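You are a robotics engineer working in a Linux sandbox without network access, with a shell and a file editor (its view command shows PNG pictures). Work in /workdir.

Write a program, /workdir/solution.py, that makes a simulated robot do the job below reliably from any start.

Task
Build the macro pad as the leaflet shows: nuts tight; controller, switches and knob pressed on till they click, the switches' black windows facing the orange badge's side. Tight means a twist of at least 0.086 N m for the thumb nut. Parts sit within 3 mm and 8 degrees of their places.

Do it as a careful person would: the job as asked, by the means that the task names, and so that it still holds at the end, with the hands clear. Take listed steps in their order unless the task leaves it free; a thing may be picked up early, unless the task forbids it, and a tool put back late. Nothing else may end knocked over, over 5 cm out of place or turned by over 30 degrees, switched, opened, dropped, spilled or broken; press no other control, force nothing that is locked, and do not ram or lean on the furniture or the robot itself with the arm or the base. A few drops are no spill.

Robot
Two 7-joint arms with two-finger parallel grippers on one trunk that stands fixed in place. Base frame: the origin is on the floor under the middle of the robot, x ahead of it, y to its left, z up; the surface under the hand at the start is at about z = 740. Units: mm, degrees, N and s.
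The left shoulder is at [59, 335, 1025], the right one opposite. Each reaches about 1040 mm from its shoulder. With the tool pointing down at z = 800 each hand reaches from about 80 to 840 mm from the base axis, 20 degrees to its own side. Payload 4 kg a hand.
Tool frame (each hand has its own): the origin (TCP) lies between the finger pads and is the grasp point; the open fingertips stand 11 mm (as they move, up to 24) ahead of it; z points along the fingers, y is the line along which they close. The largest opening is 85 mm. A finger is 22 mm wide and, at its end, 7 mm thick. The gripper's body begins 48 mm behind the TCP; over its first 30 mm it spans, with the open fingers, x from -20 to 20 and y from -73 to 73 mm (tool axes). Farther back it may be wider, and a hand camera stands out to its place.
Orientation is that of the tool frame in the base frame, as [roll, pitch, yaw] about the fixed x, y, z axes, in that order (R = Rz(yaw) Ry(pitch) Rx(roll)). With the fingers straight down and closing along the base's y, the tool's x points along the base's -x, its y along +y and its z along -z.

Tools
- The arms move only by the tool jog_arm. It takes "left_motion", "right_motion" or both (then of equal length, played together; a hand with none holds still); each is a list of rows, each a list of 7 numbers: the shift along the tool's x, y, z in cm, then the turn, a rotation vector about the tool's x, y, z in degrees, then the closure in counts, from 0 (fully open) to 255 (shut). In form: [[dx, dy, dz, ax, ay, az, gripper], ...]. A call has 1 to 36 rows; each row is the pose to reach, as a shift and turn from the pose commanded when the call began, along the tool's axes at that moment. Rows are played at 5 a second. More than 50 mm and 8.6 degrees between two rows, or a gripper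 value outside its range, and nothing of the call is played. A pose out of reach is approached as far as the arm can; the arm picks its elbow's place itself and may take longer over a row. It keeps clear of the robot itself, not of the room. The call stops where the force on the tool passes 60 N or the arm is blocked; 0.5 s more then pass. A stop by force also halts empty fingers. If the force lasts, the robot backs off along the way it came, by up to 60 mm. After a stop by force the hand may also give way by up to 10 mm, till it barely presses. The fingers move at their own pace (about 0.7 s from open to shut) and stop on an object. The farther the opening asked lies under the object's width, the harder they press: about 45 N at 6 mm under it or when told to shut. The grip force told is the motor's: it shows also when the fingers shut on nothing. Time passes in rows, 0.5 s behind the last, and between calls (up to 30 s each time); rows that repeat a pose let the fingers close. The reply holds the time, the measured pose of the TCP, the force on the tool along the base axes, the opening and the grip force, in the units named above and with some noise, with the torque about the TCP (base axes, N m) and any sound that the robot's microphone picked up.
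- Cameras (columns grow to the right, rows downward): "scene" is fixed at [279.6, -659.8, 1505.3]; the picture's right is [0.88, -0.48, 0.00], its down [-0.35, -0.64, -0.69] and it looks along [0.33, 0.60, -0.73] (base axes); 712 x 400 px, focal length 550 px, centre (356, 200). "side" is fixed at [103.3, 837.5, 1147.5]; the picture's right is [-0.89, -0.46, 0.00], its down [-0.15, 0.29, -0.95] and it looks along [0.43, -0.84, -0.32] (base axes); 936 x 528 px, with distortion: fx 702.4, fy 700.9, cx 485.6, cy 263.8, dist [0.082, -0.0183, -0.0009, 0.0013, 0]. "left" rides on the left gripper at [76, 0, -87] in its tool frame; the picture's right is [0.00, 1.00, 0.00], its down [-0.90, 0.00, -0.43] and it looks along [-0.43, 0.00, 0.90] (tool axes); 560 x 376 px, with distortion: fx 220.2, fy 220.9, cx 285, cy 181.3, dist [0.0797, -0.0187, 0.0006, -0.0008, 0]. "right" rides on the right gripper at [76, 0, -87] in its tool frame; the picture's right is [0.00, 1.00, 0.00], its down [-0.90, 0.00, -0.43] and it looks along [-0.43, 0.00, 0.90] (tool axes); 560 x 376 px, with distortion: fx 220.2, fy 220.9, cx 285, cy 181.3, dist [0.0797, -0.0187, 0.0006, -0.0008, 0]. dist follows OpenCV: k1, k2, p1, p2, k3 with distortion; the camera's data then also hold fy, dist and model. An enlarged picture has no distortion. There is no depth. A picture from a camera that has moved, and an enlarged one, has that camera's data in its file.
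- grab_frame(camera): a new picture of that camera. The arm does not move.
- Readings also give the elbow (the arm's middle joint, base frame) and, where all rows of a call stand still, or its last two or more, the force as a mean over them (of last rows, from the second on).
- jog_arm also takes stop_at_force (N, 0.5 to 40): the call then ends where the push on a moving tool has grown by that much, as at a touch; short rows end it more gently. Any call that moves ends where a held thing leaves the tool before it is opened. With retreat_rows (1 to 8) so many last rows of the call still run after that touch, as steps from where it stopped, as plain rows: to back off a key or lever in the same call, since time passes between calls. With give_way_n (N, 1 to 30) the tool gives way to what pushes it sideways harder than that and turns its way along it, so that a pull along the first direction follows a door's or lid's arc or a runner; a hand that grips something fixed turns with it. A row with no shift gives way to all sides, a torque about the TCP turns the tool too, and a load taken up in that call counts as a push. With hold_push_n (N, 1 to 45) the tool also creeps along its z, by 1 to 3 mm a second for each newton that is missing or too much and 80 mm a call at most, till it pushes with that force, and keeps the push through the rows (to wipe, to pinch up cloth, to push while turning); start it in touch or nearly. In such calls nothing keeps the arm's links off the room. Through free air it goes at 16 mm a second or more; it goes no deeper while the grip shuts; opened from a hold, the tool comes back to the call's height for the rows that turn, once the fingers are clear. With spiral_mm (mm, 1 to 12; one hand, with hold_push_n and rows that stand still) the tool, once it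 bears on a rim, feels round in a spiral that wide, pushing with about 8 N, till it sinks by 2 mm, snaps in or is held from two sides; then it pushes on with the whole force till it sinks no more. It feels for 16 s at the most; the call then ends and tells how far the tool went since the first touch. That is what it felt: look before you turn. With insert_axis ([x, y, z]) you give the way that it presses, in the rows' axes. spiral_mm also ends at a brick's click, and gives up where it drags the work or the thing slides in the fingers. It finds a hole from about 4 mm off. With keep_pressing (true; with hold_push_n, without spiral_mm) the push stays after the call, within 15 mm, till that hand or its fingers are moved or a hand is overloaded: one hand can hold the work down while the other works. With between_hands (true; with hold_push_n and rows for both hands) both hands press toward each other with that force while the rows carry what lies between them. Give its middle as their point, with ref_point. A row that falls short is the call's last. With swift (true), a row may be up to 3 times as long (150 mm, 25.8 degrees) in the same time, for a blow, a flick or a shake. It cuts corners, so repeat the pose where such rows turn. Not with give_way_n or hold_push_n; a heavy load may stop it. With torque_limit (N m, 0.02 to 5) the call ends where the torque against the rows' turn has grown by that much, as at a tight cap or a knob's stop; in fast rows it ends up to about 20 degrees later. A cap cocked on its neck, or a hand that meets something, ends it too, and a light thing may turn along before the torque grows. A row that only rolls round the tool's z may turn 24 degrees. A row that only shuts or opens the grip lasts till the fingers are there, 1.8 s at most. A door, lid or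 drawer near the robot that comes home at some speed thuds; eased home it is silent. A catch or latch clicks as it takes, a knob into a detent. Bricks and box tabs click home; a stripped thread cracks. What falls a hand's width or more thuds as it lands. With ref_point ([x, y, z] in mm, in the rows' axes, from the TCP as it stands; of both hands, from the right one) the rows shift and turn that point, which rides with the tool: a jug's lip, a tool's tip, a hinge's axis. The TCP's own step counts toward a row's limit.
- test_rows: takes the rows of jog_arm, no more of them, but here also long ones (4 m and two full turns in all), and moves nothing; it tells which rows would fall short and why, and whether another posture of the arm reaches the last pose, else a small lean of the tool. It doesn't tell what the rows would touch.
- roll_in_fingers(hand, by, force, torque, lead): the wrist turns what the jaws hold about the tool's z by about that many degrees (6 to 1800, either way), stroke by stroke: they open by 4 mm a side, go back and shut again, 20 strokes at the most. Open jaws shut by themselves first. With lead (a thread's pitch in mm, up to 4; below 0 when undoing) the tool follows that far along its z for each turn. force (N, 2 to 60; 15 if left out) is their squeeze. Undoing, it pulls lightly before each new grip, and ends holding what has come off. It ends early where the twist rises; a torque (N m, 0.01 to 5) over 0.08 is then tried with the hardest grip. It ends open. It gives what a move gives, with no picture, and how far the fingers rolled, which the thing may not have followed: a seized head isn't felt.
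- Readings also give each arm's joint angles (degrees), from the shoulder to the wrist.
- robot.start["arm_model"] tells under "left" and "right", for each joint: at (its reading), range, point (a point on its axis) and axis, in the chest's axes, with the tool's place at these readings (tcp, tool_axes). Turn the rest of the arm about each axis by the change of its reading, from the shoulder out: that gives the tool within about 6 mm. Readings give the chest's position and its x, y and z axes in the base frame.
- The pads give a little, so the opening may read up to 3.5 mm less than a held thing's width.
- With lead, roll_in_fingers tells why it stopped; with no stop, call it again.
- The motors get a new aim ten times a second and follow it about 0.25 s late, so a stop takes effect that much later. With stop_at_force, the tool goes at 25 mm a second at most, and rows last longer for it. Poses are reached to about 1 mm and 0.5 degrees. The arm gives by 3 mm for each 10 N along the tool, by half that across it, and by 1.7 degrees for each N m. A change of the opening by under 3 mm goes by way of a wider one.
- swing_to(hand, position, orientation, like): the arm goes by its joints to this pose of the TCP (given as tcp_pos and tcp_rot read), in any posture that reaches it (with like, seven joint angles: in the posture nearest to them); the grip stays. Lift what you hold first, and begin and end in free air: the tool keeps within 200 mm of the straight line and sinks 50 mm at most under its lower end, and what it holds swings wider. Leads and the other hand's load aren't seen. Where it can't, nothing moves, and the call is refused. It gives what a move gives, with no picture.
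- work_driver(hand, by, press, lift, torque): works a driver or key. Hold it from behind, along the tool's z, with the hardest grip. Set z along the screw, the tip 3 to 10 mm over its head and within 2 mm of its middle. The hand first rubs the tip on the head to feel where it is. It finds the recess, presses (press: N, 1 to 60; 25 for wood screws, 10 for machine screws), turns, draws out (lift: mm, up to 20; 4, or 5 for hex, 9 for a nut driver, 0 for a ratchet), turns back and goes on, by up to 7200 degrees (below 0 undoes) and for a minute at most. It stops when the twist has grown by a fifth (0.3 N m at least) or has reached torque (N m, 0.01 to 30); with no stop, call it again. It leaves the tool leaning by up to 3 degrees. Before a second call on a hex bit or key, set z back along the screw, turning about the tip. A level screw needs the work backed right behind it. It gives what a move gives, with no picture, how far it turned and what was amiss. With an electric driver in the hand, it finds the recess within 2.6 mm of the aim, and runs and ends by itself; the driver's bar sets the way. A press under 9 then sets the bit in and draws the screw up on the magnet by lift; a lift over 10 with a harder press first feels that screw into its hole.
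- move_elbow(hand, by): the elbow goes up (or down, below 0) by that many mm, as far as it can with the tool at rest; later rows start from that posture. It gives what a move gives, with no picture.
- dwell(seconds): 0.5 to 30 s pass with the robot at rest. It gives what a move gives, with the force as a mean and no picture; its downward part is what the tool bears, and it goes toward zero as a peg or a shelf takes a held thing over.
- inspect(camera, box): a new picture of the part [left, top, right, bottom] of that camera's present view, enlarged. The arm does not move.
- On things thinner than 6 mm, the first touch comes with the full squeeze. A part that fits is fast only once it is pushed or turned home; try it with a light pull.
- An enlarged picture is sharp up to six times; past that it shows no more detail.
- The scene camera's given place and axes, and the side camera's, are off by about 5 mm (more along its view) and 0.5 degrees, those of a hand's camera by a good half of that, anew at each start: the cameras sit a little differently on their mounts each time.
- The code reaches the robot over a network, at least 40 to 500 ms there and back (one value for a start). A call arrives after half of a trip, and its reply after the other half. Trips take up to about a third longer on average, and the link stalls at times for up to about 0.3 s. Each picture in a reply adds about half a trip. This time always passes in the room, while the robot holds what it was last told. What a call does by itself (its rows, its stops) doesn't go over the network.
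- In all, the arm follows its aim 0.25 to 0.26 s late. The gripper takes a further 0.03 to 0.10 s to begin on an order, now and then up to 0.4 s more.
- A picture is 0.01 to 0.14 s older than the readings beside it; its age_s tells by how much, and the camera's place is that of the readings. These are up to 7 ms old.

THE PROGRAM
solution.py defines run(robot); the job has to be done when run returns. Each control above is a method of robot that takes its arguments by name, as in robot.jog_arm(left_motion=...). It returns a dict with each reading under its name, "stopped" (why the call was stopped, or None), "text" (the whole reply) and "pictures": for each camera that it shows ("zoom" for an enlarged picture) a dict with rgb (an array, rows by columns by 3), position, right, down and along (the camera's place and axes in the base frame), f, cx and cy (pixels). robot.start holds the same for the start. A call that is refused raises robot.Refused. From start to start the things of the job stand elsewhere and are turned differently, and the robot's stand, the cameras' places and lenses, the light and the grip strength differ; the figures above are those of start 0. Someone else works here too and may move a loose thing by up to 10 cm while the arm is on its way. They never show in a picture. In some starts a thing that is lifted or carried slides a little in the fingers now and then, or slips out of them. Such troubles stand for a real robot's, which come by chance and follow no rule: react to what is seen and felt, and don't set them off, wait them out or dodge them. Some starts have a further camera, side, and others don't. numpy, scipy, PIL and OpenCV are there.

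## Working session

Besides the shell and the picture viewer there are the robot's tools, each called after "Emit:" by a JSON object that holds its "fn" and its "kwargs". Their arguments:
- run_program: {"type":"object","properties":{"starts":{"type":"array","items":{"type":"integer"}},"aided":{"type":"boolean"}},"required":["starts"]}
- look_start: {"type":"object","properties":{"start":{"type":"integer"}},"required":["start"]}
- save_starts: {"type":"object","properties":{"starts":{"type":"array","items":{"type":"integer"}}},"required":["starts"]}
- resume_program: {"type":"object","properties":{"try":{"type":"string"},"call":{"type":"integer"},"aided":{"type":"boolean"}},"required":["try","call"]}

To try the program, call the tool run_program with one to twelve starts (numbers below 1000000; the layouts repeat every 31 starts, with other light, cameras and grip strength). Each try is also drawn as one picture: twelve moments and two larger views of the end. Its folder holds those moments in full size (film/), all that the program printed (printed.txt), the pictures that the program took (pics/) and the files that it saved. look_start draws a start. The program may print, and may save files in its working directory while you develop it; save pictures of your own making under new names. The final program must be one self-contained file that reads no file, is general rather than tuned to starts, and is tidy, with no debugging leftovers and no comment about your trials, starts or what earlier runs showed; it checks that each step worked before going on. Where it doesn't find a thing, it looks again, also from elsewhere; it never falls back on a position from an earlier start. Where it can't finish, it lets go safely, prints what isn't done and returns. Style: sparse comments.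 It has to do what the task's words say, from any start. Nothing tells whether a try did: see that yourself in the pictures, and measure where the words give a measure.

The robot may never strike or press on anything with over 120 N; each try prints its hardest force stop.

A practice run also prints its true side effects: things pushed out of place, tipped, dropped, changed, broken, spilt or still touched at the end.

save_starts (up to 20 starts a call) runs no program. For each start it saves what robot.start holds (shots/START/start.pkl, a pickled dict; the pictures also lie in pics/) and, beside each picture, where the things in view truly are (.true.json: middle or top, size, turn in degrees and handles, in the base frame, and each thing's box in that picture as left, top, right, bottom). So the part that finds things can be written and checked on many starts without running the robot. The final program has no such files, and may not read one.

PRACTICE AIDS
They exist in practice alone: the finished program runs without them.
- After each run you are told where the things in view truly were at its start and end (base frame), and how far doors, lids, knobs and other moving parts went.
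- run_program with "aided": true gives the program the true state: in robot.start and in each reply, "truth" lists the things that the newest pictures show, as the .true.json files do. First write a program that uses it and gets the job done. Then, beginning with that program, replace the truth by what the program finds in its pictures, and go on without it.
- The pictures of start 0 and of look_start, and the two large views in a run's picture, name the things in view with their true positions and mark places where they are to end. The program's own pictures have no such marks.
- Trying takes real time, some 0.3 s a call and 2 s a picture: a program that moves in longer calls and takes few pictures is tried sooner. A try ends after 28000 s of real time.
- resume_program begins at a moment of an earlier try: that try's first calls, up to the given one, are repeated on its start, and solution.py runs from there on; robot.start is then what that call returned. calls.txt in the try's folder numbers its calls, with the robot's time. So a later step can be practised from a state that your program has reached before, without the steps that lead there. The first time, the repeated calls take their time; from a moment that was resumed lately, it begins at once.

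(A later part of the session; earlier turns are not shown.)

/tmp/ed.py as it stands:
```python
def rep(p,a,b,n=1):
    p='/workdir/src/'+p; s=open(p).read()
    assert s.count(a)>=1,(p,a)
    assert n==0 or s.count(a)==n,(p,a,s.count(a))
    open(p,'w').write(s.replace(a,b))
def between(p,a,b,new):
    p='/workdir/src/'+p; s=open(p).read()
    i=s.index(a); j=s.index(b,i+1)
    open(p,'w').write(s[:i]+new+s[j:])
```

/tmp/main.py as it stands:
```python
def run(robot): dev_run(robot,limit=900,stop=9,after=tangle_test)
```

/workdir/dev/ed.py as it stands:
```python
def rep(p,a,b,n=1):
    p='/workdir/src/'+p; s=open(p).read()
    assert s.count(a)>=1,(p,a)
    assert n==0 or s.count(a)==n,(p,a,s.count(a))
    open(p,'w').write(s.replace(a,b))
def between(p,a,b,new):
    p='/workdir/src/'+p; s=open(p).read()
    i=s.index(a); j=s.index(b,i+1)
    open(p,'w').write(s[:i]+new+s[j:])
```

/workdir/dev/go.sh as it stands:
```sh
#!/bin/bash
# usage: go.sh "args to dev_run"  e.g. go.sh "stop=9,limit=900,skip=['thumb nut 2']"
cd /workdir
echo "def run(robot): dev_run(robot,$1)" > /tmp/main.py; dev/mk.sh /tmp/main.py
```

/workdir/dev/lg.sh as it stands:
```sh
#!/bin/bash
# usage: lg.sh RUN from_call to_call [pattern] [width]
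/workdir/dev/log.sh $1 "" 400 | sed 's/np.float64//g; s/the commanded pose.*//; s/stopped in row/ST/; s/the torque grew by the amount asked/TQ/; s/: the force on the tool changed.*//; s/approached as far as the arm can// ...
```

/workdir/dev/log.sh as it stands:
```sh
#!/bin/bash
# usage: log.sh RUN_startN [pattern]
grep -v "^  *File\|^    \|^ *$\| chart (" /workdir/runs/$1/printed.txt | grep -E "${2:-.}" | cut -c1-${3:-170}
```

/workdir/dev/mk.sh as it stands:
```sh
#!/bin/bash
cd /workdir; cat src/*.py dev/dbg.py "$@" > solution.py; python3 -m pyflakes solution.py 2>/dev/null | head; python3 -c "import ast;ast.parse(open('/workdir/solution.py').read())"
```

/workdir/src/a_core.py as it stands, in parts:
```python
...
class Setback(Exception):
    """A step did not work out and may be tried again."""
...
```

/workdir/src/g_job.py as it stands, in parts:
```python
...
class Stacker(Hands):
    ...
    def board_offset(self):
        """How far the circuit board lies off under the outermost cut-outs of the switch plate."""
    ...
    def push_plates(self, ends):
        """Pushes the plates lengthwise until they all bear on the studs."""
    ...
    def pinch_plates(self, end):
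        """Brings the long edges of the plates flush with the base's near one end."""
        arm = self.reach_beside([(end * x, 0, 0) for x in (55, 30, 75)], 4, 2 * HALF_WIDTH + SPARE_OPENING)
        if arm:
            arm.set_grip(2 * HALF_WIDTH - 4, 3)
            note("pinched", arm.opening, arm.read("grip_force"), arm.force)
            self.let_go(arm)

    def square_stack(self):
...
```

```bash
cd /workdir && for s in 9 0 6 8; do echo == $s; dev/lg.sh 029_start$s 0 2000 "mount|board <.*studs|pushed|pinched|TROUBLE|SLIP|SHORT" 150; done
```

```text
== 9
[34 42s] table 739.8 mount [-0.02 -0.5 0.78 0.08 -0.28 0.05]
[50 72s] table 739.8 mount [ 2.15 1.01 -2.12 -0.13 -0.18 -0.04]
[146 224s] board <[ 1.08 -0.34 -0. ] tilt 0.0 yaw 0.1> 0.96 studs <[ 0.45 -0.03 0. ] tilt 0.0 yaw 0.2>
[149 230s] pushed True [102.35 -0.34 35.3 ] [-0.8 -0.1 -0.4]
[156 237s] board <[ 0.03 -0.33 -0. ] tilt 0.0 yaw 0.1> 0.96 studs <[ 0.36 -0.25 0. ] tilt 0.0 yaw 0.0>
[159 242s] pinched 56.1 10.8 [-0.18 0.36 0.23]
[167 250s] board <[-0.05 -0.16 -0. ] tilt 0.0 yaw 0.0> 0.96 studs <[ 0.41 -0.02 0. ] tilt 0.0 yaw -0.0>
[170 255s] pinched 55.9 11.2 [0.3 1.3 0.34]
[178 263s] board <[-0.11 -0.05 -0. ] tilt 0.0 yaw 0.2> 0.95 studs <[ 0.33 -0.16 0. ] tilt 0.0 yaw -0.0>
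[182 275s] pushed False [-102. 0.04 36.4 ] [ 1.1 -2.1 0.4]
[189 282s] board <[ 0.15 -0.11 -0. ] tilt 0.0 yaw 0.1> 0.94 studs <[-0.43 -0.33 0. ] tilt 0.0 yaw 0.1>
== 0
[34 54s] table 739.9 mount [-0.53 1.58 4.81 -0.14 -0.21 0.07]
[50 90s] table 739.9 mount [ 1.98 -0.1 -1.63 -0.32 0.04 0.01]
[145 259s] board <[ 0.5 -0.85 -0. ] tilt 0.0 yaw 0.2> 0.87 studs <[-0.07 -0.4 0. ] tilt 0.0 yaw 0.0>
[148 266s] pushed True [-102.54 0.26 35.8 ] [-0.1 0.7 0.8]
[155 275s] board <[ 0.14 -0.95 -0. ] tilt 0.0 yaw 0.0> 0.88 studs <[-0.32 -0.25 0. ] tilt 0.0 yaw -0.0>
[158 281s] pinched 55.7 25.6 [ 0.02 -0.12 0.48]
[166 292s] board <[ 0.1 -0.4 0. ] tilt 0.0 yaw 0.5> 0.93 studs <[-0.22 -0.19 0. ] tilt 0.0 yaw 0.1>
[169 299s] pinched 56.2 26.5 [-0.66 -0.07 0.51]
[177 309s] board <[ 0.17 0.01 -0. ] tilt 0.0 yaw 0.1> 0.92 studs <[-0.33 0.05 0. ] tilt 0.0 yaw 0.1>
[180 317s] pushed False [102.15 -0.24 36.1 ] [ 0.2 -3. -0.1]
[187 326s] board <[ 0.11 0.08 -0. ] tilt 0.0 yaw 0.1> 0.95 studs <[0.39 0.17 0. ] tilt 0.0 yaw 0.1>
== 6
[34 46s] table 739.8 mount [-0.21 1.91 -0.62 0.07 -0.06 -0.14]
[50 78s] table 739.7 mount [ 0.59 -1.07 -1.44 -0.11 -0.12 0.03]
[152 236s] board <[ 0.5 0.6 -0. ] tilt 0.0 yaw 0.0> 0.96 studs <[-0.04 0.09 0. ] tilt 0.0 yaw -0.0>
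[155 243s] pushed True [-102.53 0.43 35.2 ] [ 0. 0.6 -0.9]
[162 250s] board <[ 0.13 0.65 -0. ] tilt 0.0 yaw 0.1> 0.93 studs <[-0.35 0.15 0. ] tilt 0.0 yaw 0.0>
[165 256s] pinched 55.9 9.9 [1.23 0.03 0.44]
[173 264s] board <[0.27 0.16 0. ] tilt 0.0 yaw -0.2> 0.91 studs <[-0.34 0.13 0. ] tilt 0.0 yaw -0.2>
[176 270s] pinched 55.7 11.6 [-0.33 -0.09 0.4 ]
[184 279s] board <[ 0.29 -0.1 0. ] tilt 0.0 yaw 0.1> 0.93 studs <[-0.33 -0.17 0. ] tilt 0.0 yaw 0.0>
[187 286s] pushed True [102.25 0.02 36. ] [ 0.4 -1. 0.2]
[194 294s] board <[ 0.01 -0.11 0. ] tilt 0.0 yaw 0.1> 0.94 studs <[0.44 0.06 0. ] tilt 0.0 yaw 0.0>
== 8
[34 40s] table 739.8 mount [ 1.87 -1.96 -1.14 -0.2 -0.23 -0.24]
[50 69s] table 739.8 mount [ 0.68 -0.25 -7.24 0.08 0.2 0.16]
[153 219s] board <[ 0.32 -0.24 -0. ] tilt 0.0 yaw 0.2> 0.94 studs <[ 0.4 -0.27 0. ] tilt 0.0 yaw 0.1>
[156 225s] pushed True [102.53 0.04 35.6 ] [-0.7 0.4 -0.3]
[163 232s] board <[ 0.34 -0.06 0. ] tilt 0.0 yaw 0.2> 0.92 studs <[ 0.41 -0.23 0. ] tilt 0.0 yaw -0.0>
[166 238s] pinched 55.9 9.1 [0. 0.19 0.09]
[174 245s] board <[ 0.17 -0.01 -0. ] tilt 0.0 yaw 0.1> 0.96 studs <[ 0.51 -0.15 0. ] tilt 0.0 yaw -0.0>
[177 251s] pinched 56.0 8.9 [-0.42 0.89 0.39]
[185 259s] board <[0.06 0.08 0. ] tilt 0.0 yaw 0.3> 0.91 studs <[ 0.51 -0.15 0. ] tilt 0.0 yaw 0.0>
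[188 265s] pushed True [-102.22 0.19 35.6 ] [ 1.7 0.1 -0.3]
[195 272s] board <[ 0.16 -0.06 -0. ] tilt 0.0 yaw 0.2> 0.92 studs <[-0.44 -0.13 0. ] tilt 0.0 yaw 0.1>
```

```bash
cd /workdir/dev && cat > e.py <<'E'
from ed import *
between('g_job.py','    def square_stack(self):','\n\n# ---------------------------------------------------------------- the small parts','''    def square_stack(self):
        """Lines the circuit board up with the switch plate, without which no switch would stay in."""
        off = self.board_offset()
        for first in (1, -1, 1):
            if np.abs(off).max() < 0.35:
                return
            for end, across in zip((-1, 1), off[:, 1]):
                if abs(across) > 0.2:
                    self.pinch_plates(end)
            if abs(off[0, 0]) > 0.2:
                self.push_plates((first, -first))
            off = self.board_offset()
        if np.abs(off).max() > 0.8:
            raise Setback("the circuit board lies off under the switch plate")
''')
E
python3 e.py; cd ..; dev/go.sh "limit=2700"
```

```text
(no output)
```

Emit:
{"fn": "run_program", "kwargs": {"starts": [9,3,7,11]}}

```text
start 9: the program ran to its end; ended at 1856 s after 935 calls; force stops 0; side effects: none; picture: runs/030_start9/film.png
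truly, at the start (base frame, mm): steel base middle [479.0, -60.0, 754.0], turned 152.0 degrees; bottom frame middle [658.0, 272.0, 754.0], turned -83.0 degrees; pad circuit board middle [574.0, 261.0, 762.0], turned -83.0 degrees; spacer frame middle [489.0, 250.0, 754.0], turned -83.0 degrees; switch plate middle [742.0, 283.0, 753.0], turned -83.0 degrees; thumb nut middle [752.0, -299.0, 749.0], turned 104.0 degrees; thumb nut middle [683.0, 136.0, 745.0], turned 130.0 degrees; thumb nut middle [790.0, -304.0, 747.0], turned -11.0 degrees; thumb nut middle [680.0, -273.0, 749.0], turned -114.0 degrees; plug-in controller middle [669.0, -31.0, 746.0], turned 99.0 degrees; pad switch middle [544.0, -372.0, 748.0], turned 54.0 degrees; pad switch middle [670.0, -76.0, 747.0], turned 11.0 degrees; pad switch middle [466.0, 75.0, 747.0], turned -80.0 degrees; pad switch middle [496.0, -220.0, 747.0], turned 18.0 degrees; pad switch middle [806.0, -347.0, 748.0], turned -69.0 degrees; pad switch middle [471.0, -155.0, 747.0], turned 7.0 degrees
truly, at the end (base frame, mm): steel base middle [476.0, -57.0, 754.0], turned 150.0 degrees; bottom frame middle [476.0, -57.0, 752.0], turned 150.0 degrees; pad circuit board middle [476.0, -57.0, 765.0], turned 150.0 degrees; spacer frame middle [476.0, -57.0, 758.0], turned 150.0 degrees; switch plate middle [476.0, -57.0, 761.0], turned 150.0 degrees; thumb nut middle [556.0, -82.0, 767.0], turned 39.0 degrees; thumb nut middle [413.0, -3.0, 767.0], turned 164.0 degrees; thumb nut middle [397.0, -28.0, 767.0], turned 40.0 degrees; thumb nut middle [537.0, -115.0, 767.0], turned 103.0 degrees; plug-in controller middle [525.0, -94.0, 767.0], turned 150.0 degrees; pad switch middle [465.0, -39.0, 761.0], turned 150.0 degrees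; pad switch middle [471.0, -65.0, 761.0], turned 150.0 degrees; pad switch middle [488.0, -75.0, 761.0], turned 150.0 degrees; pad switch middle [504.0, -84.0, 761.0], turned 150.0 degrees; pad switch middle [439.0, -46.0, 761.0], turned 150.0 degrees; pad switch middle [514.0, -68.0, 761.0], turned 150.0 degrees
force 21.1 off [ 0.02 -0.44  0.31]
[909 1824s] held [-0.59 -0.01  0.  ] tilt 0.43 score 0.93 agree 0.99 view 204
[910 1824s] slot knob <[-0.03 -0.55 -0.  ] tilt 0.0 yaw 0.1> 0.83 view 205
[910 1824s] marks [ 0.04  0.13 -0.  ] 0.67
[917 1833s] pressed 8 [-0.41  0.58  9.21] [-0.5  0.   0.7]
[924 1842s] pressed 8 [-0.15 -0.16  1.21] [ 0.6 -1.2  1.6]
[925 1843s]    SOUND heard: snap
[925 1843s] pressed 16 [-0.66 -0.44 -0.59] [ 0.2 -3.9 12.6]
[927 1846s] STEP 26 final check call 927
[933 1851s] pad <[-0.24  0.58  0.13] tilt 0.0 yaw -0.1> 0.89
[933 1851s] check [] clicks 12
LEFT []
[935 1856s] END

start 3: the program ran to its end; ended at 2049 s after 1055 calls; force stops 0; side effects: none; picture: runs/030_start3/film.png
truly, at the start (base frame, mm): steel base middle [648.0, 78.0, 754.0], turned -177.0 degrees; bottom frame middle [665.0, 344.0, 754.0], turned -106.0 degrees; pad circuit board middle [830.0, 253.0, 758.0], turned -30.0 degrees; spacer frame middle [502.0, 390.0, 754.0], turned -106.0 degrees; switch plate middle [747.0, 321.0, 753.0], turned -106.0 degrees; thumb nut middle [498.0, 164.0, 745.0], turned -88.0 degrees; thumb nut middle [408.0, -135.0, 745.0], turned -67.0 degrees; thumb nut middle [724.0, -13.0, 745.0], turned 163.0 degrees; thumb nut middle [666.0, 0.0, 745.0], turned 71.0 degrees; plug-in controller middle [745.0, -231.0, 750.0], turned -27.0 degrees; pad switch middle [475.0, 116.0, 747.0], turned 91.0 degrees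; pad switch middle [445.0, -145.0, 747.0], turned 33.0 degrees; pad switch middle [494.0, 34.0, 747.0], turned -141.0 degrees; pad switch middle [518.0, -146.0, 747.0], turned -141.0 degrees; pad switch middle [530.0, -258.0, 747.0], turned 51.0 degrees; pad switch middle [525.0, -48.0, 747.0], turned -2.0 degrees
truly, at the end (base frame, mm): steel base middle [398.0, 6.0, 754.0], turned -102.0 degrees; bottom frame middle [397.0, 6.0, 752.0], turned -103.0 degrees; pad circuit board middle [398.0, 6.0, 765.0], turned -103.0 degrees; spacer frame middle [398.0, 6.0, 758.0], turned -102.0 degrees; switch plate middle [398.0, 6.0, 761.0], turned -103.0 degrees; thumb nut middle [434.0, 82.0, 767.0], turned -30.0 degrees; thumb nut middle [366.0, -71.0, 767.0], turned -117.0 degrees; thumb nut middle [395.0, -77.0, 767.0], turned 62.0 degrees; thumb nut middle [397.0, 90.0, 767.0], turned 77.0 degrees; plug-in controller middle [418.0, 64.0, 767.0], turned -103.0 degrees; pad switch middle [380.0, -30.0, 761.0], turned -102.0 degrees; pad switch middle [411.0, 22.0, 761.0], turned -103.0 degrees; pad switch middle [415.0, 41.0, 761.0], turned -102.0 degrees; pad switch middle [407.0, 3.0, 761.0], turned -103.0 degrees; pad switch middle [399.0, -34.0, 761.0], turned -102.0 degrees; pad switch middle [397.0, 45.0, 761.0], turned -102.0 degrees
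 285
[1037 2022s] slot knob <[-0.27  0.22 -0.  ] tilt 0.0 yaw -0.0> 0.93 view 286
[1037 2022s] marks [-0.03 -0.09 -0.  ] 0.46
[1044 2032s] pressed 8 [-0.35  0.44  1.19] [ 0.3 -0.1  1. ]
[1045 2034s]    SOUND heard: snap | stopped in row 5 (left hand): the force on the tool changed by as much as was asked; the commanded pose now lies on the row's line, as far along as the tool got
[1045 2034s] pressed 16 [-0.66  0.4  -0.01] [0.  0.1 0.8]
[1047 2037s] STEP 26 final check call 1047
[1053 2043s] pad <[0.13 0.25 0.06] tilt 0.0 yaw 0.0> 0.89
[1053 2043s] check [] clicks 12
LEFT []
[1055 2048s] END

start 7: the program ran to its end; ended at 2286 s after 1082 calls; force stops 1, the hardest at 60 N; side effects: none; picture: runs/030_start7/film.png
truly, at the start (base frame, mm): steel base middle [694.0, 30.0, 754.0], turned 61.0 degrees; bottom frame middle [770.0, 256.0, 754.0], turned -89.0 degrees; pad circuit board middle [572.0, 3.0, 750.0], turned 84.0 degrees; spacer frame middle [600.0, 254.0, 754.0], turned -89.0 degrees; switch plate middle [855.0, 257.0, 753.0], turned -89.0 degrees; thumb nut middle [650.0, -233.0, 749.0], turned -103.0 degrees; thumb nut middle [502.0, 120.0, 745.0], turned -152.0 degrees; thumb nut middle [356.0, -106.0, 745.0], turned -147.0 degrees; thumb nut middle [692.0, -92.0, 745.0], turned 41.0 degrees; plug-in controller middle [435.0, -6.0, 746.0], turned 155.0 degrees; pad switch middle [688.0, -247.0, 751.0], turned 52.0 degrees; pad switch middle [717.0, -145.0, 751.0], turned 98.0 degrees; pad switch middle [494.0, -61.0, 747.0], turned -180.0 degrees; pad switch middle [503.0, -206.0, 755.0], turned 81.0 degrees; pad switch middle [643.0, -159.0, 751.0], turned 6.0 degrees; pad switch middle [479.0, 74.0, 747.0], turned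 -35.0 degrees
truly, at the end (base frame, mm): steel base middle [407.0, 104.0, 754.0], turned 57.0 degrees; bottom frame middle [407.0, 103.0, 752.0], turned 57.0 degrees; pad circuit board middle [407.0, 103.0, 765.0], turned 57.0 degrees; spacer frame middle [407.0, 103.0, 758.0], turned 57.0 degrees; switch plate middle [407.0, 103.0, 761.0], turned 57.0 degrees; thumb nut middle [439.0, 180.0, 767.0], turned 52.0 degrees; thumb nut middle [464.0, 164.0, 767.0], turned 169.0 degrees; thumb nut middle [346.0, 46.0, 767.0], turned -99.0 degrees; thumb nut middle [378.0, 25.0, 767.0], turned -38.0 degrees; plug-in controller middle [367.0, 56.0, 767.0], turned 57.0 degrees; pad switch middle [688.0, -245.0, 751.0], turned 52.0 degrees; pad switch middle [718.0, -142.0, 751.0], turned 98.0 degrees; pad switch middle [494.0, -61.0, 747.0], turned -180.0 degrees; pad switch middle [503.0, -206.0, 755.0], turned 81.0 degrees; pad switch middle [550.0, -33.0, 747.0], turned 36.0 degrees; pad switch middle [531.0, 110.0, 748.0], turned -29.0 degrees
 [0. 0. 3.] crowd 0.0
[1078 2276s]    SLIP stops so far: 1, the hardest at 60 N | stopped in row 2 (right hand): the held t [[362.5, 445.7, 929.9], [529.6, -4.5, 770.7]]
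[1078 2276s] took False 0.09 opening 0.0 force 28.7 off [-1.22 -0.23  0.73]
green switch 1: the fingers did not get the green switch
[1080 2279s] TROUBLE the fingers did not get the green switch
LEFT ['green switch 1', 'green switch 2', 'yellow switch 1', 'yellow switch 2', 'yellow switch 3', 'yellow switch 4', 'yellow switch 5', 'yellow switch 6', 'yellow switch 7', 'yellow switch 8', 'knob', 'final check']
[1082 2286s] END

start 11: the program ran to its end; ended at 2011 s after 945 calls; force stops 0; side effects: none; picture: runs/030_start11/film.png
truly, at the start (base frame, mm): steel base middle [514.0, -103.0, 754.0], turned 14.0 degrees; bottom frame middle [764.0, 181.0, 754.0], turned -81.0 degrees; pad circuit board middle [680.0, 167.0, 762.0], turned -81.0 degrees; spacer frame middle [596.0, 153.0, 754.0], turned -81.0 degrees; switch plate middle [848.0, 195.0, 753.0], turned -81.0 degrees; thumb nut middle [465.0, -359.0, 745.0], turned -119.0 degrees; thumb nut middle [424.0, -271.0, 745.0], turned 155.0 degrees; thumb nut middle [741.0, -52.0, 745.0], turned -136.0 degrees; thumb nut middle [673.0, -115.0, 745.0], turned 162.0 degrees; plug-in controller middle [377.0, -169.0, 746.0], turned -176.0 degrees; pad switch middle [448.0, -418.0, 748.0], turned 107.0 degrees; pad switch middle [544.0, -376.0, 748.0], turned -157.0 degrees; pad switch middle [720.0, 17.0, 747.0], turned -147.0 degrees; pad switch middle [711.0, -148.0, 747.0], turned -34.0 degrees; pad switch middle [733.0, -269.0, 752.0], turned -164.0 degrees; pad switch middle [541.0, 13.0, 747.0], turned -131.0 degrees
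truly, at the end (base frame, mm): steel base middle [512.0, -102.0, 754.0], turned 10.0 degrees; bottom frame middle [513.0, -102.0, 752.0], turned 10.0 degrees; pad circuit board middle [512.0, -102.0, 765.0], turned 11.0 degrees; spacer frame middle [512.0, -102.0, 758.0], turned 11.0 degrees; switch plate middle [512.0, -101.0, 761.0], turned 10.0 degrees; thumb nut middle [435.0, -135.0, 767.0], turned -171.0 degrees; thumb nut middle [428.0, -98.0, 767.0], turned 18.0 degrees; thumb nut middle [590.0, -72.0, 767.0], turned 21.0 degrees; thumb nut middle [595.0, -102.0, 767.0], turned 115.0 degrees; plug-in controller middle [451.0, -106.0, 767.0], turned 11.0 degrees; pad switch middle [552.0, -104.0, 761.0], turned 10.0 degrees; pad switch middle [514.0, -111.0, 761.0], turned 11.0 degrees; pad switch middle [533.0, -107.0, 761.0], turned 10.0 degrees; pad switch middle [529.0, -89.0, 761.0], turned 10.0 degrees; pad switch middle [548.0, -85.0, 761.0], turned 10.0 degrees; pad switch middle [477.0, -118.0, 761.0], turned 11.0 degrees
force 28.8 off [-0.3  -0.49  0.41]
[919 1971s] held [-0.52  0.07 -0.01] tilt 0.32 score 0.94 agree 0.98 view 201
[920 1971s] slot knob <[ 0.28 -0.58 -0.  ] tilt 0.0 yaw -0.0> 0.86 view 202
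[920 1971s] marks [-0.16  0.   -0.  ] 0.58
[927 1982s] pressed 8 [ 0.08 -0.41  9.52] [-0.9 -0.1 -0.2]
[934 1991s] pressed 8 [-0.55 -0.32  1.42] [-1.5 -0.5  0.4]
[935 1993s]    SOUND heard: snap
[935 1993s] pressed 16 [-0.71 -0.55  0.12] [-5.4 -1.7 12.8]
[937 1996s] STEP 26 final check call 937
[943 2003s] pad <[-0.29  0.59  0.09] tilt 0.0 yaw 0.0> 0.93
[943 2003s] check [] clicks 12
LEFT []
[945 2011s] END
```

```bash
cd /workdir; cat > dev/f.sh <<'E'
#!/bin/bash
/workdir/dev/lg.sh $1 $2 $3 "${4:-examined|grip |took|set down|TROUBLE|held|stray|SLIP|STEP|SHORT}" ${5:-190} | sed 's/((\([0-9.]*\)),/(\1/g; s/yellow switch/Y/g; s/green switch/G/g; s/thumb nut/N/g'
E
chmod +x dev/f.sh; dev/f.sh 030_start7 0 2000 "TROUBLE|SLIP|STEP|SHORT" 150; dev/f.sh 030_start7 700 1100 | head -70
```

```text
[0 0s] STEP 0 survey of the table call 0
[18 19s] STEP 1 calibration of the left camera call 18
[34 52s] STEP 2 calibration of the right camera call 34
[50 86s] STEP 3 steel base call 50
[68 136s] STEP 4 bottom frame call 68
[88 172s] STEP 5 circuit board call 88
[95 191s] SLIP ST 2 (left hand): the held thing left the tool; 
[97 193s] TROUBLE the fingers did not get the circuit board
[147 282s] STEP 6 spacer frame call 147
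[171 323s] STEP 7 switch plate call 171
[196 388s] SLIP ST 11 (left hand): the held thing left the tool; 
[196 388s] TROUBLE the switch plate slipped out of the fingers
[231 448s] TROUBLE the fingers did not get the switch plate
[266 508s] TROUBLE the fingers did not get the switch plate
[300 564s] TROUBLE the fingers did not get the switch plate
[334 621s] TROUBLE the fingers did not get the switch plate
[368 677s] TROUBLE the fingers did not get the switch plate
[413 753s] STEP 8 squaring of the stack call 413
[439 796s] STEP 9 survey of the small parts call 439
[465 838s] STEP 10 N 1 call 465
[499 974s] STEP 11 N 2 call 499
[534 1107s] STEP 12 N 3 call 534
[574 1257s] STEP 13 N 4 call 574
[633 1344s] TROUBLE the N 4 did not go into its place
[692 1505s] TROUBLE the N 4 did not come tight
[737 1600s] STEP 14 controller call 737
[765 1650s] STEP 15 G 1 call 765
[777 1672s] SLIP ST 2 (left hand): the held thing left the tool; 
[777 1672s] TROUBLE the G slipped out of the fingers
[815 1745s] SLIP ST 3 (right hand): the held thing left the tool; 
[817 1748s] TROUBLE the fingers did not get the G
[853 1821s] TROUBLE the fingers did not get the G
[888 1890s] SLIP ST 2 (right hand): the held thing left the tool; 
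[888 1890s] TROUBLE the G slipped out of the fingers
[926 1967s] TROUBLE the fingers did not get the G
[993 2107s] TROUBLE the fingers did not get the G
[1028 2167s] TROUBLE the fingers did not get the G
[1078 2276s] SLIP stops so far: 1, the hardest at 60 N | ST 2 (right hand): the held t [[362.5, 445.7, 929.9], [529.6, -4.5, 770.7]]
[1080 2279s] TROUBLE the fingers did not get the G
[718 1547s] stray [82.66 15.45 27.6 ] {'N': (7.75)}
[722 1554s] examined [439.2 180.22 767.4 ] [(0.81 'N')] <[439.64 179.7 761.15] tilt 0.2 yaw -1.4> views 244
[737 1600s] STEP 14 controller call 737
[741 1606s] examined [434.86 -5.49 749.8 ] [(1.0 'controller')] <[434.47 -5.56 739.63] tilt 0.1 yaw 154.9> views 246
[741 1606s] grip left final cost 0.0 4.49 lean 0.0 at [ 0. -6.7 3.2] crowd 0.0
[746 1618s] took False -0.09 opening 17.7 force 35.7 off [-0.48 0.12 -0. ]
[749 1623s] held [-0.52 0.18 0.04] tilt 0.29 score 0.96 agree 0.78 view 248
[765 1650s] STEP 15 G 1 call 765
[769 1655s] examined [480.59 74.11 749.8 ] [(0.94 'G')] <[479.41 74.17 747.21] tilt 0.1 yaw -35.0> views 250
[769 1655s] grip left final cost 0.0 6.93 lean 0.0 at [0. 0. 3.] crowd 0.0
[776 1671s] took False -0.63 opening 11.2 force 37.4 off [ 0.58 0.17 -0.57]
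[777 1672s] SLIP ST 2 (left hand): the held thing left the tool; 
[777 1672s] TROUBLE the G slipped out of the fingers
[803 1713s] stray [-73.08 18.35 27.6 ] {'G': (0.72)}
[807 1720s] examined [351.31 51.92 767.4 ] [(0.57 'G')] <[358.5 54.22 760.92] tilt 161.5 yaw -51.7> views 267
[812 1734s] examined [ 642.7 -158.61 749.8 ] [(0.92 'G')] <[ 642.84 -158.82 752.32] tilt 0.0 yaw 6.0> views 269
[812 1734s] grip right final cost 0.0 5.31 lean 0.0 at [0. 0. 3.] crowd 0.0
[815 1745s] SLIP ST 3 (right hand): the held thing left the tool; 
[815 1745s] took False -0.0 opening 0.1 force 29.9 off [ 1.77 -0.94 -3.5 ]
[817 1748s] TROUBLE the fingers did not get the G
[843 1791s] stray [-73.06 18.7 27.6 ] {'G': (0.55)}
[848 1803s] examined [ 643.48 -165.54 749.8 ] [(0.94 'G')] <[ 643.72 -165.06 752. ] tilt 28.8 yaw 5.1> views 286
[848 1803s] grip right final cost 0.0 5.23 lean 28.85 at [0. 0. 3.] crowd 0.01
[851 1818s] took False -0.46 opening 4.1 force 34.3 off [ 1.09 0.76 -3.25]
[853 1821s] TROUBLE the fingers did not get the G
[879 1863s] stray [-72.88 17.59 27.6 ] {'G': (0.62)}
[884 1875s] examined [ 644.9 -166.52 749.8 ] [(0.95 'G')] <[ 645.11 -166.12 751.13] tilt 29.0 yaw 5.4> views 303
[884 1875s] grip right final cost 0.0 26.42 lean 29.05 at [0. 0. 3.] crowd 0.02
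[887 1889s] took False -0.09 opening 10.4 force 37.5 off [ 0.39 -0.15 -1.97]
[888 1890s] SLIP ST 2 (right hand): the held thing left the tool; 
[888 1890s] TROUBLE the G slipped out of the fingers
[914 1933s] stray [-73.07 18.9 27.6 ] {'G': (0.64)}
[919 1946s] examined [ 646.37 -173.17 749.8 ] [(0.96 'G')] <[ 646.6 -172.73 751.36] tilt 29.2 yaw 2.9> views 320
[919 1946s] grip right final cost 0.0 27.0 lean 29.17 at [0. 0. 3.] crowd 0.03
[924 1964s] took False 0.44 opening 0.0 force 29.8 off [ 1.84 -0.65 -6.02]
[926 1967s] TROUBLE the fingers did not get the G
[952 2009s] stray [-73.02 18.46 27.6 ] {'G': (0.73)}
[956 2018s] examined [351.22 52.27 767.4 ] [(0.59 'G')] <[358.5 54.64 765.39] tilt 152.2 yaw -14.6> views 337
[960 2028s] examined [462.02 49.34 749.8 ] [(0.82 'G'), (0.21 'Y')] <[465.57 54.53 745.47] tilt 118.8 yaw -35.4> views 339
[960 2028s] grip left moving cost 64.0 64.29 lean 12.0 at [0. 0. 0.4] crowd 0.0
[965 2041s] took False 0.22 opening 15.7 force 38.0 off [ 0.16 -0.15 -0.26]
[968 2051s] set down 0.29 lean 5.0 opening 15.7
[974 2058s] examined [523.73 90.4 749.8 ] [(0.88 'G'), (0.19 'Y')] <[517.79 88.98 745.87] tilt 118.4 yaw 104.5> views 341
[974 2058s] grip left moving cost 40.39 40.9 lean 38.0 at [0. 0. 0.4] crowd 0.0
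[978 2071s] took False -0.73 opening 15.5 force 37.8 off [-0.11 -0.38 -0.64]
[981 2081s] set down 0.63 lean 52.0 opening 15.5
[987 2090s] examined [518.13 88.37 749.8 ] [(0.93 'G')] <[518.43 88.86 746.81] tilt 29.3 yaw -28.6> views 343
[987 2090s] grip left final cost 0.0 2.67 lean 29.34 at [0. 0. 3.] crowd 0.0
[991 2104s] took False 0.15 opening 4.0 force 33.9 off [-1.03 2.2 -2.11]
[993 2107s] TROUBLE the fingers did not get the G
[1019 2147s] stray [-72.98 18.22 27.6 ] {'G': (0.57)}
[1023 2154s] examined [519.74 92.27 749.8 ] [(0.94 'G')] <[520.11 92.72 746.8 ] tilt 30.2 yaw -29.4> views 360
[1023 2154s] grip left final cost 0.0 22.84 lean 30.16 at [0. 0. 3.] crowd 0.01
[1026 2165s] took False -0.08 opening 0.0 force 29.4 off [-0.87 0.45 -1.75]
[1028 2167s] TROUBLE the fingers did not get the G
[1054 2208s] stray [-73.07 18.35 27.6 ] {'G': (0.8)}
[1058 2217s] examined [351.23 52.02 767.4 ] [(0.61 'G')] <[358.84 55.01 765.47] tilt 170.9 yaw 101.8> views 377
[1063 2233s] examined [ 647.29 -160.52 749.8 ] [(0.89 'G'), (0.21 'Y')] <[ 647.3 -160.3 751.69] tilt 110.3 yaw 0.1> views 379
[1063 2233s] grip right moving cost 40.38 42.63 lean 30.01 at [0. 0. 0.4] crowd 0.0
[1066 2246s] took False -0.29 opening 15.5 force 37.5 off [0.22 0.02 0.55]
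[1069 2255s] set down 1.73 lean 52.0 opening 15.5
[1075 2264s] examined [536.41 -13.54 749.8 ] [(0.83 'G')] <[537.42 -14.64 747.43] tilt 28.3 yaw 30.2> views 381
[1075 2264s] grip right final cost 0.0 4.07 lean 28.33 at [0. 0. 3.] crowd 0.0
[1078 2276s] SLIP stops so far: 1, the hardest at 60 N | ST 2 (right hand): the held t [[362.5, 445.7, 929.9], [529.6, -4.5, 770.7]]
[1078 2276s] took False 0.09 opening 0.0 force 28.7 off [-1.22 -0.23 0.73]
[1080 2279s] TROUBLE the fingers did not get the G
```

```bash
cd /workdir && wc -l src/*.py dev/dbg.py && cat src/f_hands.py
```

```text
   443 src/a_core.py
   430 src/b_fit.py
    78 src/c_parts.py
   267 src/d_chart.py
   106 src/e_grips.py
   216 src/f_hands.py
   690 src/g_job.py
   159 dev/dbg.py
  2389 total


# ---------------------------------------------------------------- moving about the table

class Hands:
    """Both arms over the table: only one is out at a time."""

    def __init__(self, robot):
        self.link = Link(robot)
        self.arms = [Arm(self.link, "left"), Arm(self.link, "right")]
        self.table = 740.0
        self.out = set(self.arms)
        self.chart = self.pad = None
        self.missed = []

    def park(self, arm):
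        """Takes the hand to its resting place, and the joints back to their usual posture."""
        home = Pose(arm.shoulder + vec(300, 110 * arm.side, 0), tool_down(20 * arm.side)).at_height(self.table + 190)
        if not arm.tangled():
            self.go(arm, home)
        if arm.tangled():
            for _ in range(math.ceil((home.p[2] - arm.pose.p[2]) / 45)):
                arm.play([arm.aim.raised(45)])
            arm.swing_to(home)
        self.out.discard(arm)

    def clear_of_cards(self, arm, pose, opening, margin=8):
        points = [finger_points(opening)[:30], body_points(opening)] + ([arm.held(arm.load.corners)] if arm.load else [])
        points = pose(np.vstack(points))
        return self.chart is None or bool((self.chart.card_height(points, margin) < np.maximum(points[:, 2] - self.table, 0)).all())

    def allows(self, arm, pose, opening=85.0, margin=8):
        if not (arm.reaches(pose) and arm.reaches(self.over(pose))):
            return False
        body = pose(body_points(opening))
        least = 18 if self.pad is None else np.where(beyond(self.pad, body) < 20, 38, 18)
        return bool((body[:, 2] > self.table + least).all()) and self.clear_of_cards(arm, pose, opening, margin)

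    def over(self, pose):
        return pose.at_height(max(pose.p[2], self.table + 88))

    def effort(self, arm, pose, start=None):
        """About how many seconds the way there takes."""
        start = start or arm.aim
        return max(norm(pose.p - start.p) / 45, abs(arm.twist(pose) - arm.twist(start)) / 8) / 5

    def go(self, arm, goal, grip=None, rest=0):
        """Goes up, across and down; round the cards where they are in the way."""
        way = [goal]
        if norm((goal.p - arm.aim.p)[:2]) > 8 or norm(rotvec(goal.R @ arm.aim.R.T)) > 10:
            begin, end = self.over(arm.aim), self.over(goal)
            way = [begin, end, goal]
            if not all(self.clear_of_cards(arm, q, arm.grip) for q in arm.path(begin, end)[:-1]):
                way[1:1] = [q.moved(EX * min(0, 620 - q.p[0])) for q in (begin, end)]
            way = [q for q, before in zip(way, [arm.aim] + way) if norm(q.p - before.p) > 1.5 or norm(q.R - before.R) > 0.02]
        arm.move(*way[:-1], goal, grip=grip, rest=rest)

    def travel(self, arm, goal, grip=None, rest=0):
        for other in self.arms:
            if arm.tangled() if other is arm else other in self.out:
                self.park(other)
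        self.out = {arm}
        self.go(arm, goal, grip, rest)

    def cheapest(self, arm, options, opening=85.0):
        """The allowed pose with the least cost among (cost, pose) pairs, or None."""
        return next((pose for _, pose in sorted(options, key=lambda option: option[0]) if self.allows(arm, pose, opening)), None)

    def peek(self, arm, point, zoom, unlike=None, turned=0):
        """A close picture of the point: from above, or else from another angle than a given picture."""
        options = []
        for by, lean, x in product(range(0, 360, 20), (0, 10, 20, 32), (76, 50, 25, 0, -25)):
            R = tool_down(split_tool(arm.aim.R)[0] + by, lean)
            pose = Pose(point - R @ vec(x, 0, 78 + lean), R)
            sight = point - pose(CAM_AT)
            miss = angle(sight, -EZ)
            if unlike:
                miss = abs(angle(sight, point - unlike.pos) - 32) + max(miss - 42, 0)
            options.append((miss / 6 + abs(wrap(by - turned)) / 40 + lean / 20, pose))
        pose = self.cheapest(arm, options)
        if pose is None:
            raise Setback(f"the {arm.name} camera cannot get a view of {point.round()}")
        self.travel(arm, pose, 85, rest=2)
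        return arm.look(point, zoom)

    def handiest(self, *points):
        """The arm that gets to these points most easily."""
        def strain(arm):
            far = max(norm((point - arm.shoulder)[:2]) for point in points)
            return max(far, 640) - 25 * (self.out == {arm}) - 0.05 * arm.side * points[0][1]
        return min(self.arms, key=strain)

    def survey(self):
        """Both hands sweep the table with their cameras."""
        for arm in self.arms:
            if arm.aim.p[2] < self.table + 150 or arm.side * arm.aim.p[1] < 100 or arm.tangled():
                self.park(arm)
        self.out = set(self.arms)
        rows, views = ((400, 0), (590, 0), (715, 18)), []
        for (x, lean), ys in [(row, (340, -110)) for row in rows] + [(row, (110, -340)) for row in rows[::-1]]:
            goals = [Pose((x, y, self.table + 210), tool_down(0, lean)) for y in ys]
            paths = [arm.path(arm.aim, goal) for arm, goal in zip(self.arms, goals)]
            n = max(map(len, paths)) + 2
            reply = self.link.do("jog_arm", **{f"{arm.name}_motion": arm.rows((path + path[-1:] * n)[:n], [85] * n)
                                               for arm, path in zip(self.arms, paths)})
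            for arm, goal in zip(self.arms, goals):
                arm.aim, arm.grip = goal, 85.0
                if reply["stopped"] or "short by" in reply["text"]:
                    arm.resync()
                views.append(arm.look(None, 1.77))
        for arm in self.arms if self.chart is None else ():
            own = [view for view in views if view.hand == arm.name]
            arm.white = white_gains(own)
            for view in own:
                view.balance(arm.white)
        self.chart = Chart(self.table, views)

    def bare_spot(self, near, room, arms, avoid=(), span=np.zeros(3)):
        """The spot nearest to a point with that much bare table round it (and round a line of that half span), and its cost."""
        grid = self.chart.grid[::3, ::3]
        lack = 0
        for points in (grid + span * t for t in ((-1, -0.5, 0, 0.5, 1) if span.any() else (0,))):
            lack += np.maximum(room - self.chart.room[self.chart.cell(points)], 0) + np.maximum(370 - points[..., 0], 0)
            for arm in arms:
                lack += np.maximum(np.abs(np.linalg.norm((points - arm.shoulder)[..., :2], axis=-1) - 510) - 130, 0)
            for point, distance in avoid:
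                lack += np.maximum(distance - np.linalg.norm((points - point)[..., :2], axis=-1), 0)
        cost = np.linalg.norm((grid - near)[..., :2], axis=-1) + 40 * lack
        return vec(*grid[np.unravel_index(cost.argmin(), cost.shape)][:2], self.table), float(cost.min())

    def calibrate(self, arm):
        """Touches the table at a bare spot, then works out how the camera sits from the table's grain."""
        avoid = [(tool.p, 70) for tool in self.missed]
        spot = self.bare_spot(vec(440, 100 * arm.side, 0), 60, [arm], avoid)[0]
        ahead = bearing(spot - arm.shoulder)
        start = Pose(spot + EZ * 50, tool_down(ahead + arm.side * 10))
        self.missed.append(start)
        self.travel(arm, start, grip=0)
        if not arm.feel(start.raised(-45), 3, 4) or abs(arm.pose.p[2] - tip_ahead(0) - self.table) > 3 * len(self.missed):
            raise Setback("the table is not where it should be")
        self.table = arm.pose.p[2] - tip_ahead(0)
        spot = vec(*spot[:2], self.table)
        arm.move(arm.aim.raised(50))
        views = []
        for yaw, lean, at in [(10, 0, (0, 0, 70)), (10, 0, (85, 35, 70)), (100, 0, (30, -35, 70)),
                              (190, 18, (10, 0, 85)), (190, 0, (0, 0, 70)), (190, 0, (80, 0, 120))]:
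            R = tool_down(ahead + arm.side * yaw, lean)
            arm.move(Pose(spot - R @ at, R), grip=85, rest=2)
            views.append(arm.look(spot, 2))
        mount = solve_mount(views, spot, self.table)
        note("table", self.table, "mount", mount)
        if mount is None:
            raise Setback("the table's grain did not show the camera's place")
        arm.mount, self.missed = mount, []
        for view in self.chart.views:
            if view.hand == arm.name:
                view.mount(mount)
        self.chart = Chart(self.table, self.chart.views)

    def choose(self, arm, kinds, clutter, onward):
        """The grip that costs least, counting crowding, earlier misses and the way on from a final grip.

        Each kind of grips comes with the least that any of them can cost."""
        best, least = None, math.inf
        for lowest, grips in kinds:
            for grip in sorted(grips, key=lambda grip: grip.cost) if lowest < least else ():
                opening = grip.width + SPARE_OPENING
                if grip.cost >= least:
                    break
                misses = sum(norm(tool.p - grip.tool.p) < 7 and abs(tool.R[:, 1] @ grip.tool.R[:, 1]) > 0.95 for tool in self.missed)
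                cost = grip.cost + self.effort(arm, grip.tool) + 20 * misses + 80 * clutter.cost(grip.tool(finger_points(opening)))
                if cost < least and self.allows(arm, grip.tool, opening, 0):
                    cost += 100 * (not self.clear_of_cards(arm, grip.tool, opening)) + (onward(grip) if grip.final else 0)
                    if cost < least:
                        best, least = grip, cost
        if best is None:
            raise Setback(f"the {arm.name} hand has no way to take hold")
        note("grip", arm.name, "final" if best.final else "moving", "cost", float(best.cost), float(least), "lean", lean_of(best.tool), "at", best.point, "crowd", clutter.cost(best.tool(finger_points(best.width + SPARE_OPENING))))
        return best

    def take(self, arm, thing, pose, grip):
        tool, opening = grip.tool, grip.width + SPARE_OPENING
        back = unit(EZ - tool.R[:, 1] * tool.R[2, 1])
        self.missed.append(tool)
        self.travel(arm, tool.moved(back * 27), opening, rest=1)
        met = arm.feel(tool.moved(-4 * back * grip.grounded), 3.5, 4.5)
        if not met and not grip.grounded:
            arm.settle(tool, 0.6 if grip.final and thing in SHAPES else 1.0, 3, tool.R[:, 1])
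        short = float((arm.pose.p - tool.p) @ back)
        rough = thing in SHAPES and not grip.final
        blocked = short > (3.5 if rough else 2.5)
        if not blocked:
            arm.set_grip(max(min(grip.width - 10, 4 if rough else 85), 0), 3)
        note("took", met, short, "opening", arm.opening, "force", arm.read("grip_force"), "off", tool.inv()(arm.pose.p))
        if blocked or not arm.holds() or abs(arm.opening - grip.width) > (12 if rough else 1.6 if thing in SHAPES else 3.5):
            arm.set_grip(opening)
            arm.move(arm.aim.moved(back * 27))
            raise Setback(f"the fingers did not get the {thing.name}")
        arm.load, arm.held = thing, arm.pose.inv() @ pose
        if grip.final or thing in SHAPES:
            arm.held = squeezed(arm.held, grip.point, thing in (NUT, KNOB))
        arm.move(arm.aim.moved(back * 14), step=7)
        if not arm.holds():
            raise Setback(f"the {thing.name} slipped out of the fingers")
        self.missed.pop()

    def let_go(self, arm, by=SPARE_OPENING):
        arm.load = None
        arm.set_grip(min(arm.opening + by, 85), 2)
        arm.move(arm.aim.moved(unit(EZ - arm.aim.R[:, 1] * arm.aim.R[2, 1]) * 16), step=8)

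    def set_down(self, arm, tool, above):
        self.travel(arm, tool.raised(above))
        arm.feel(tool.raised(-6), 2.5, 4.5)
        note("set down", float(arm.pose.p[2] - tool.p[2]), "lean", lean_of(tool), "opening", arm.opening)
        self.let_go(arm)
```

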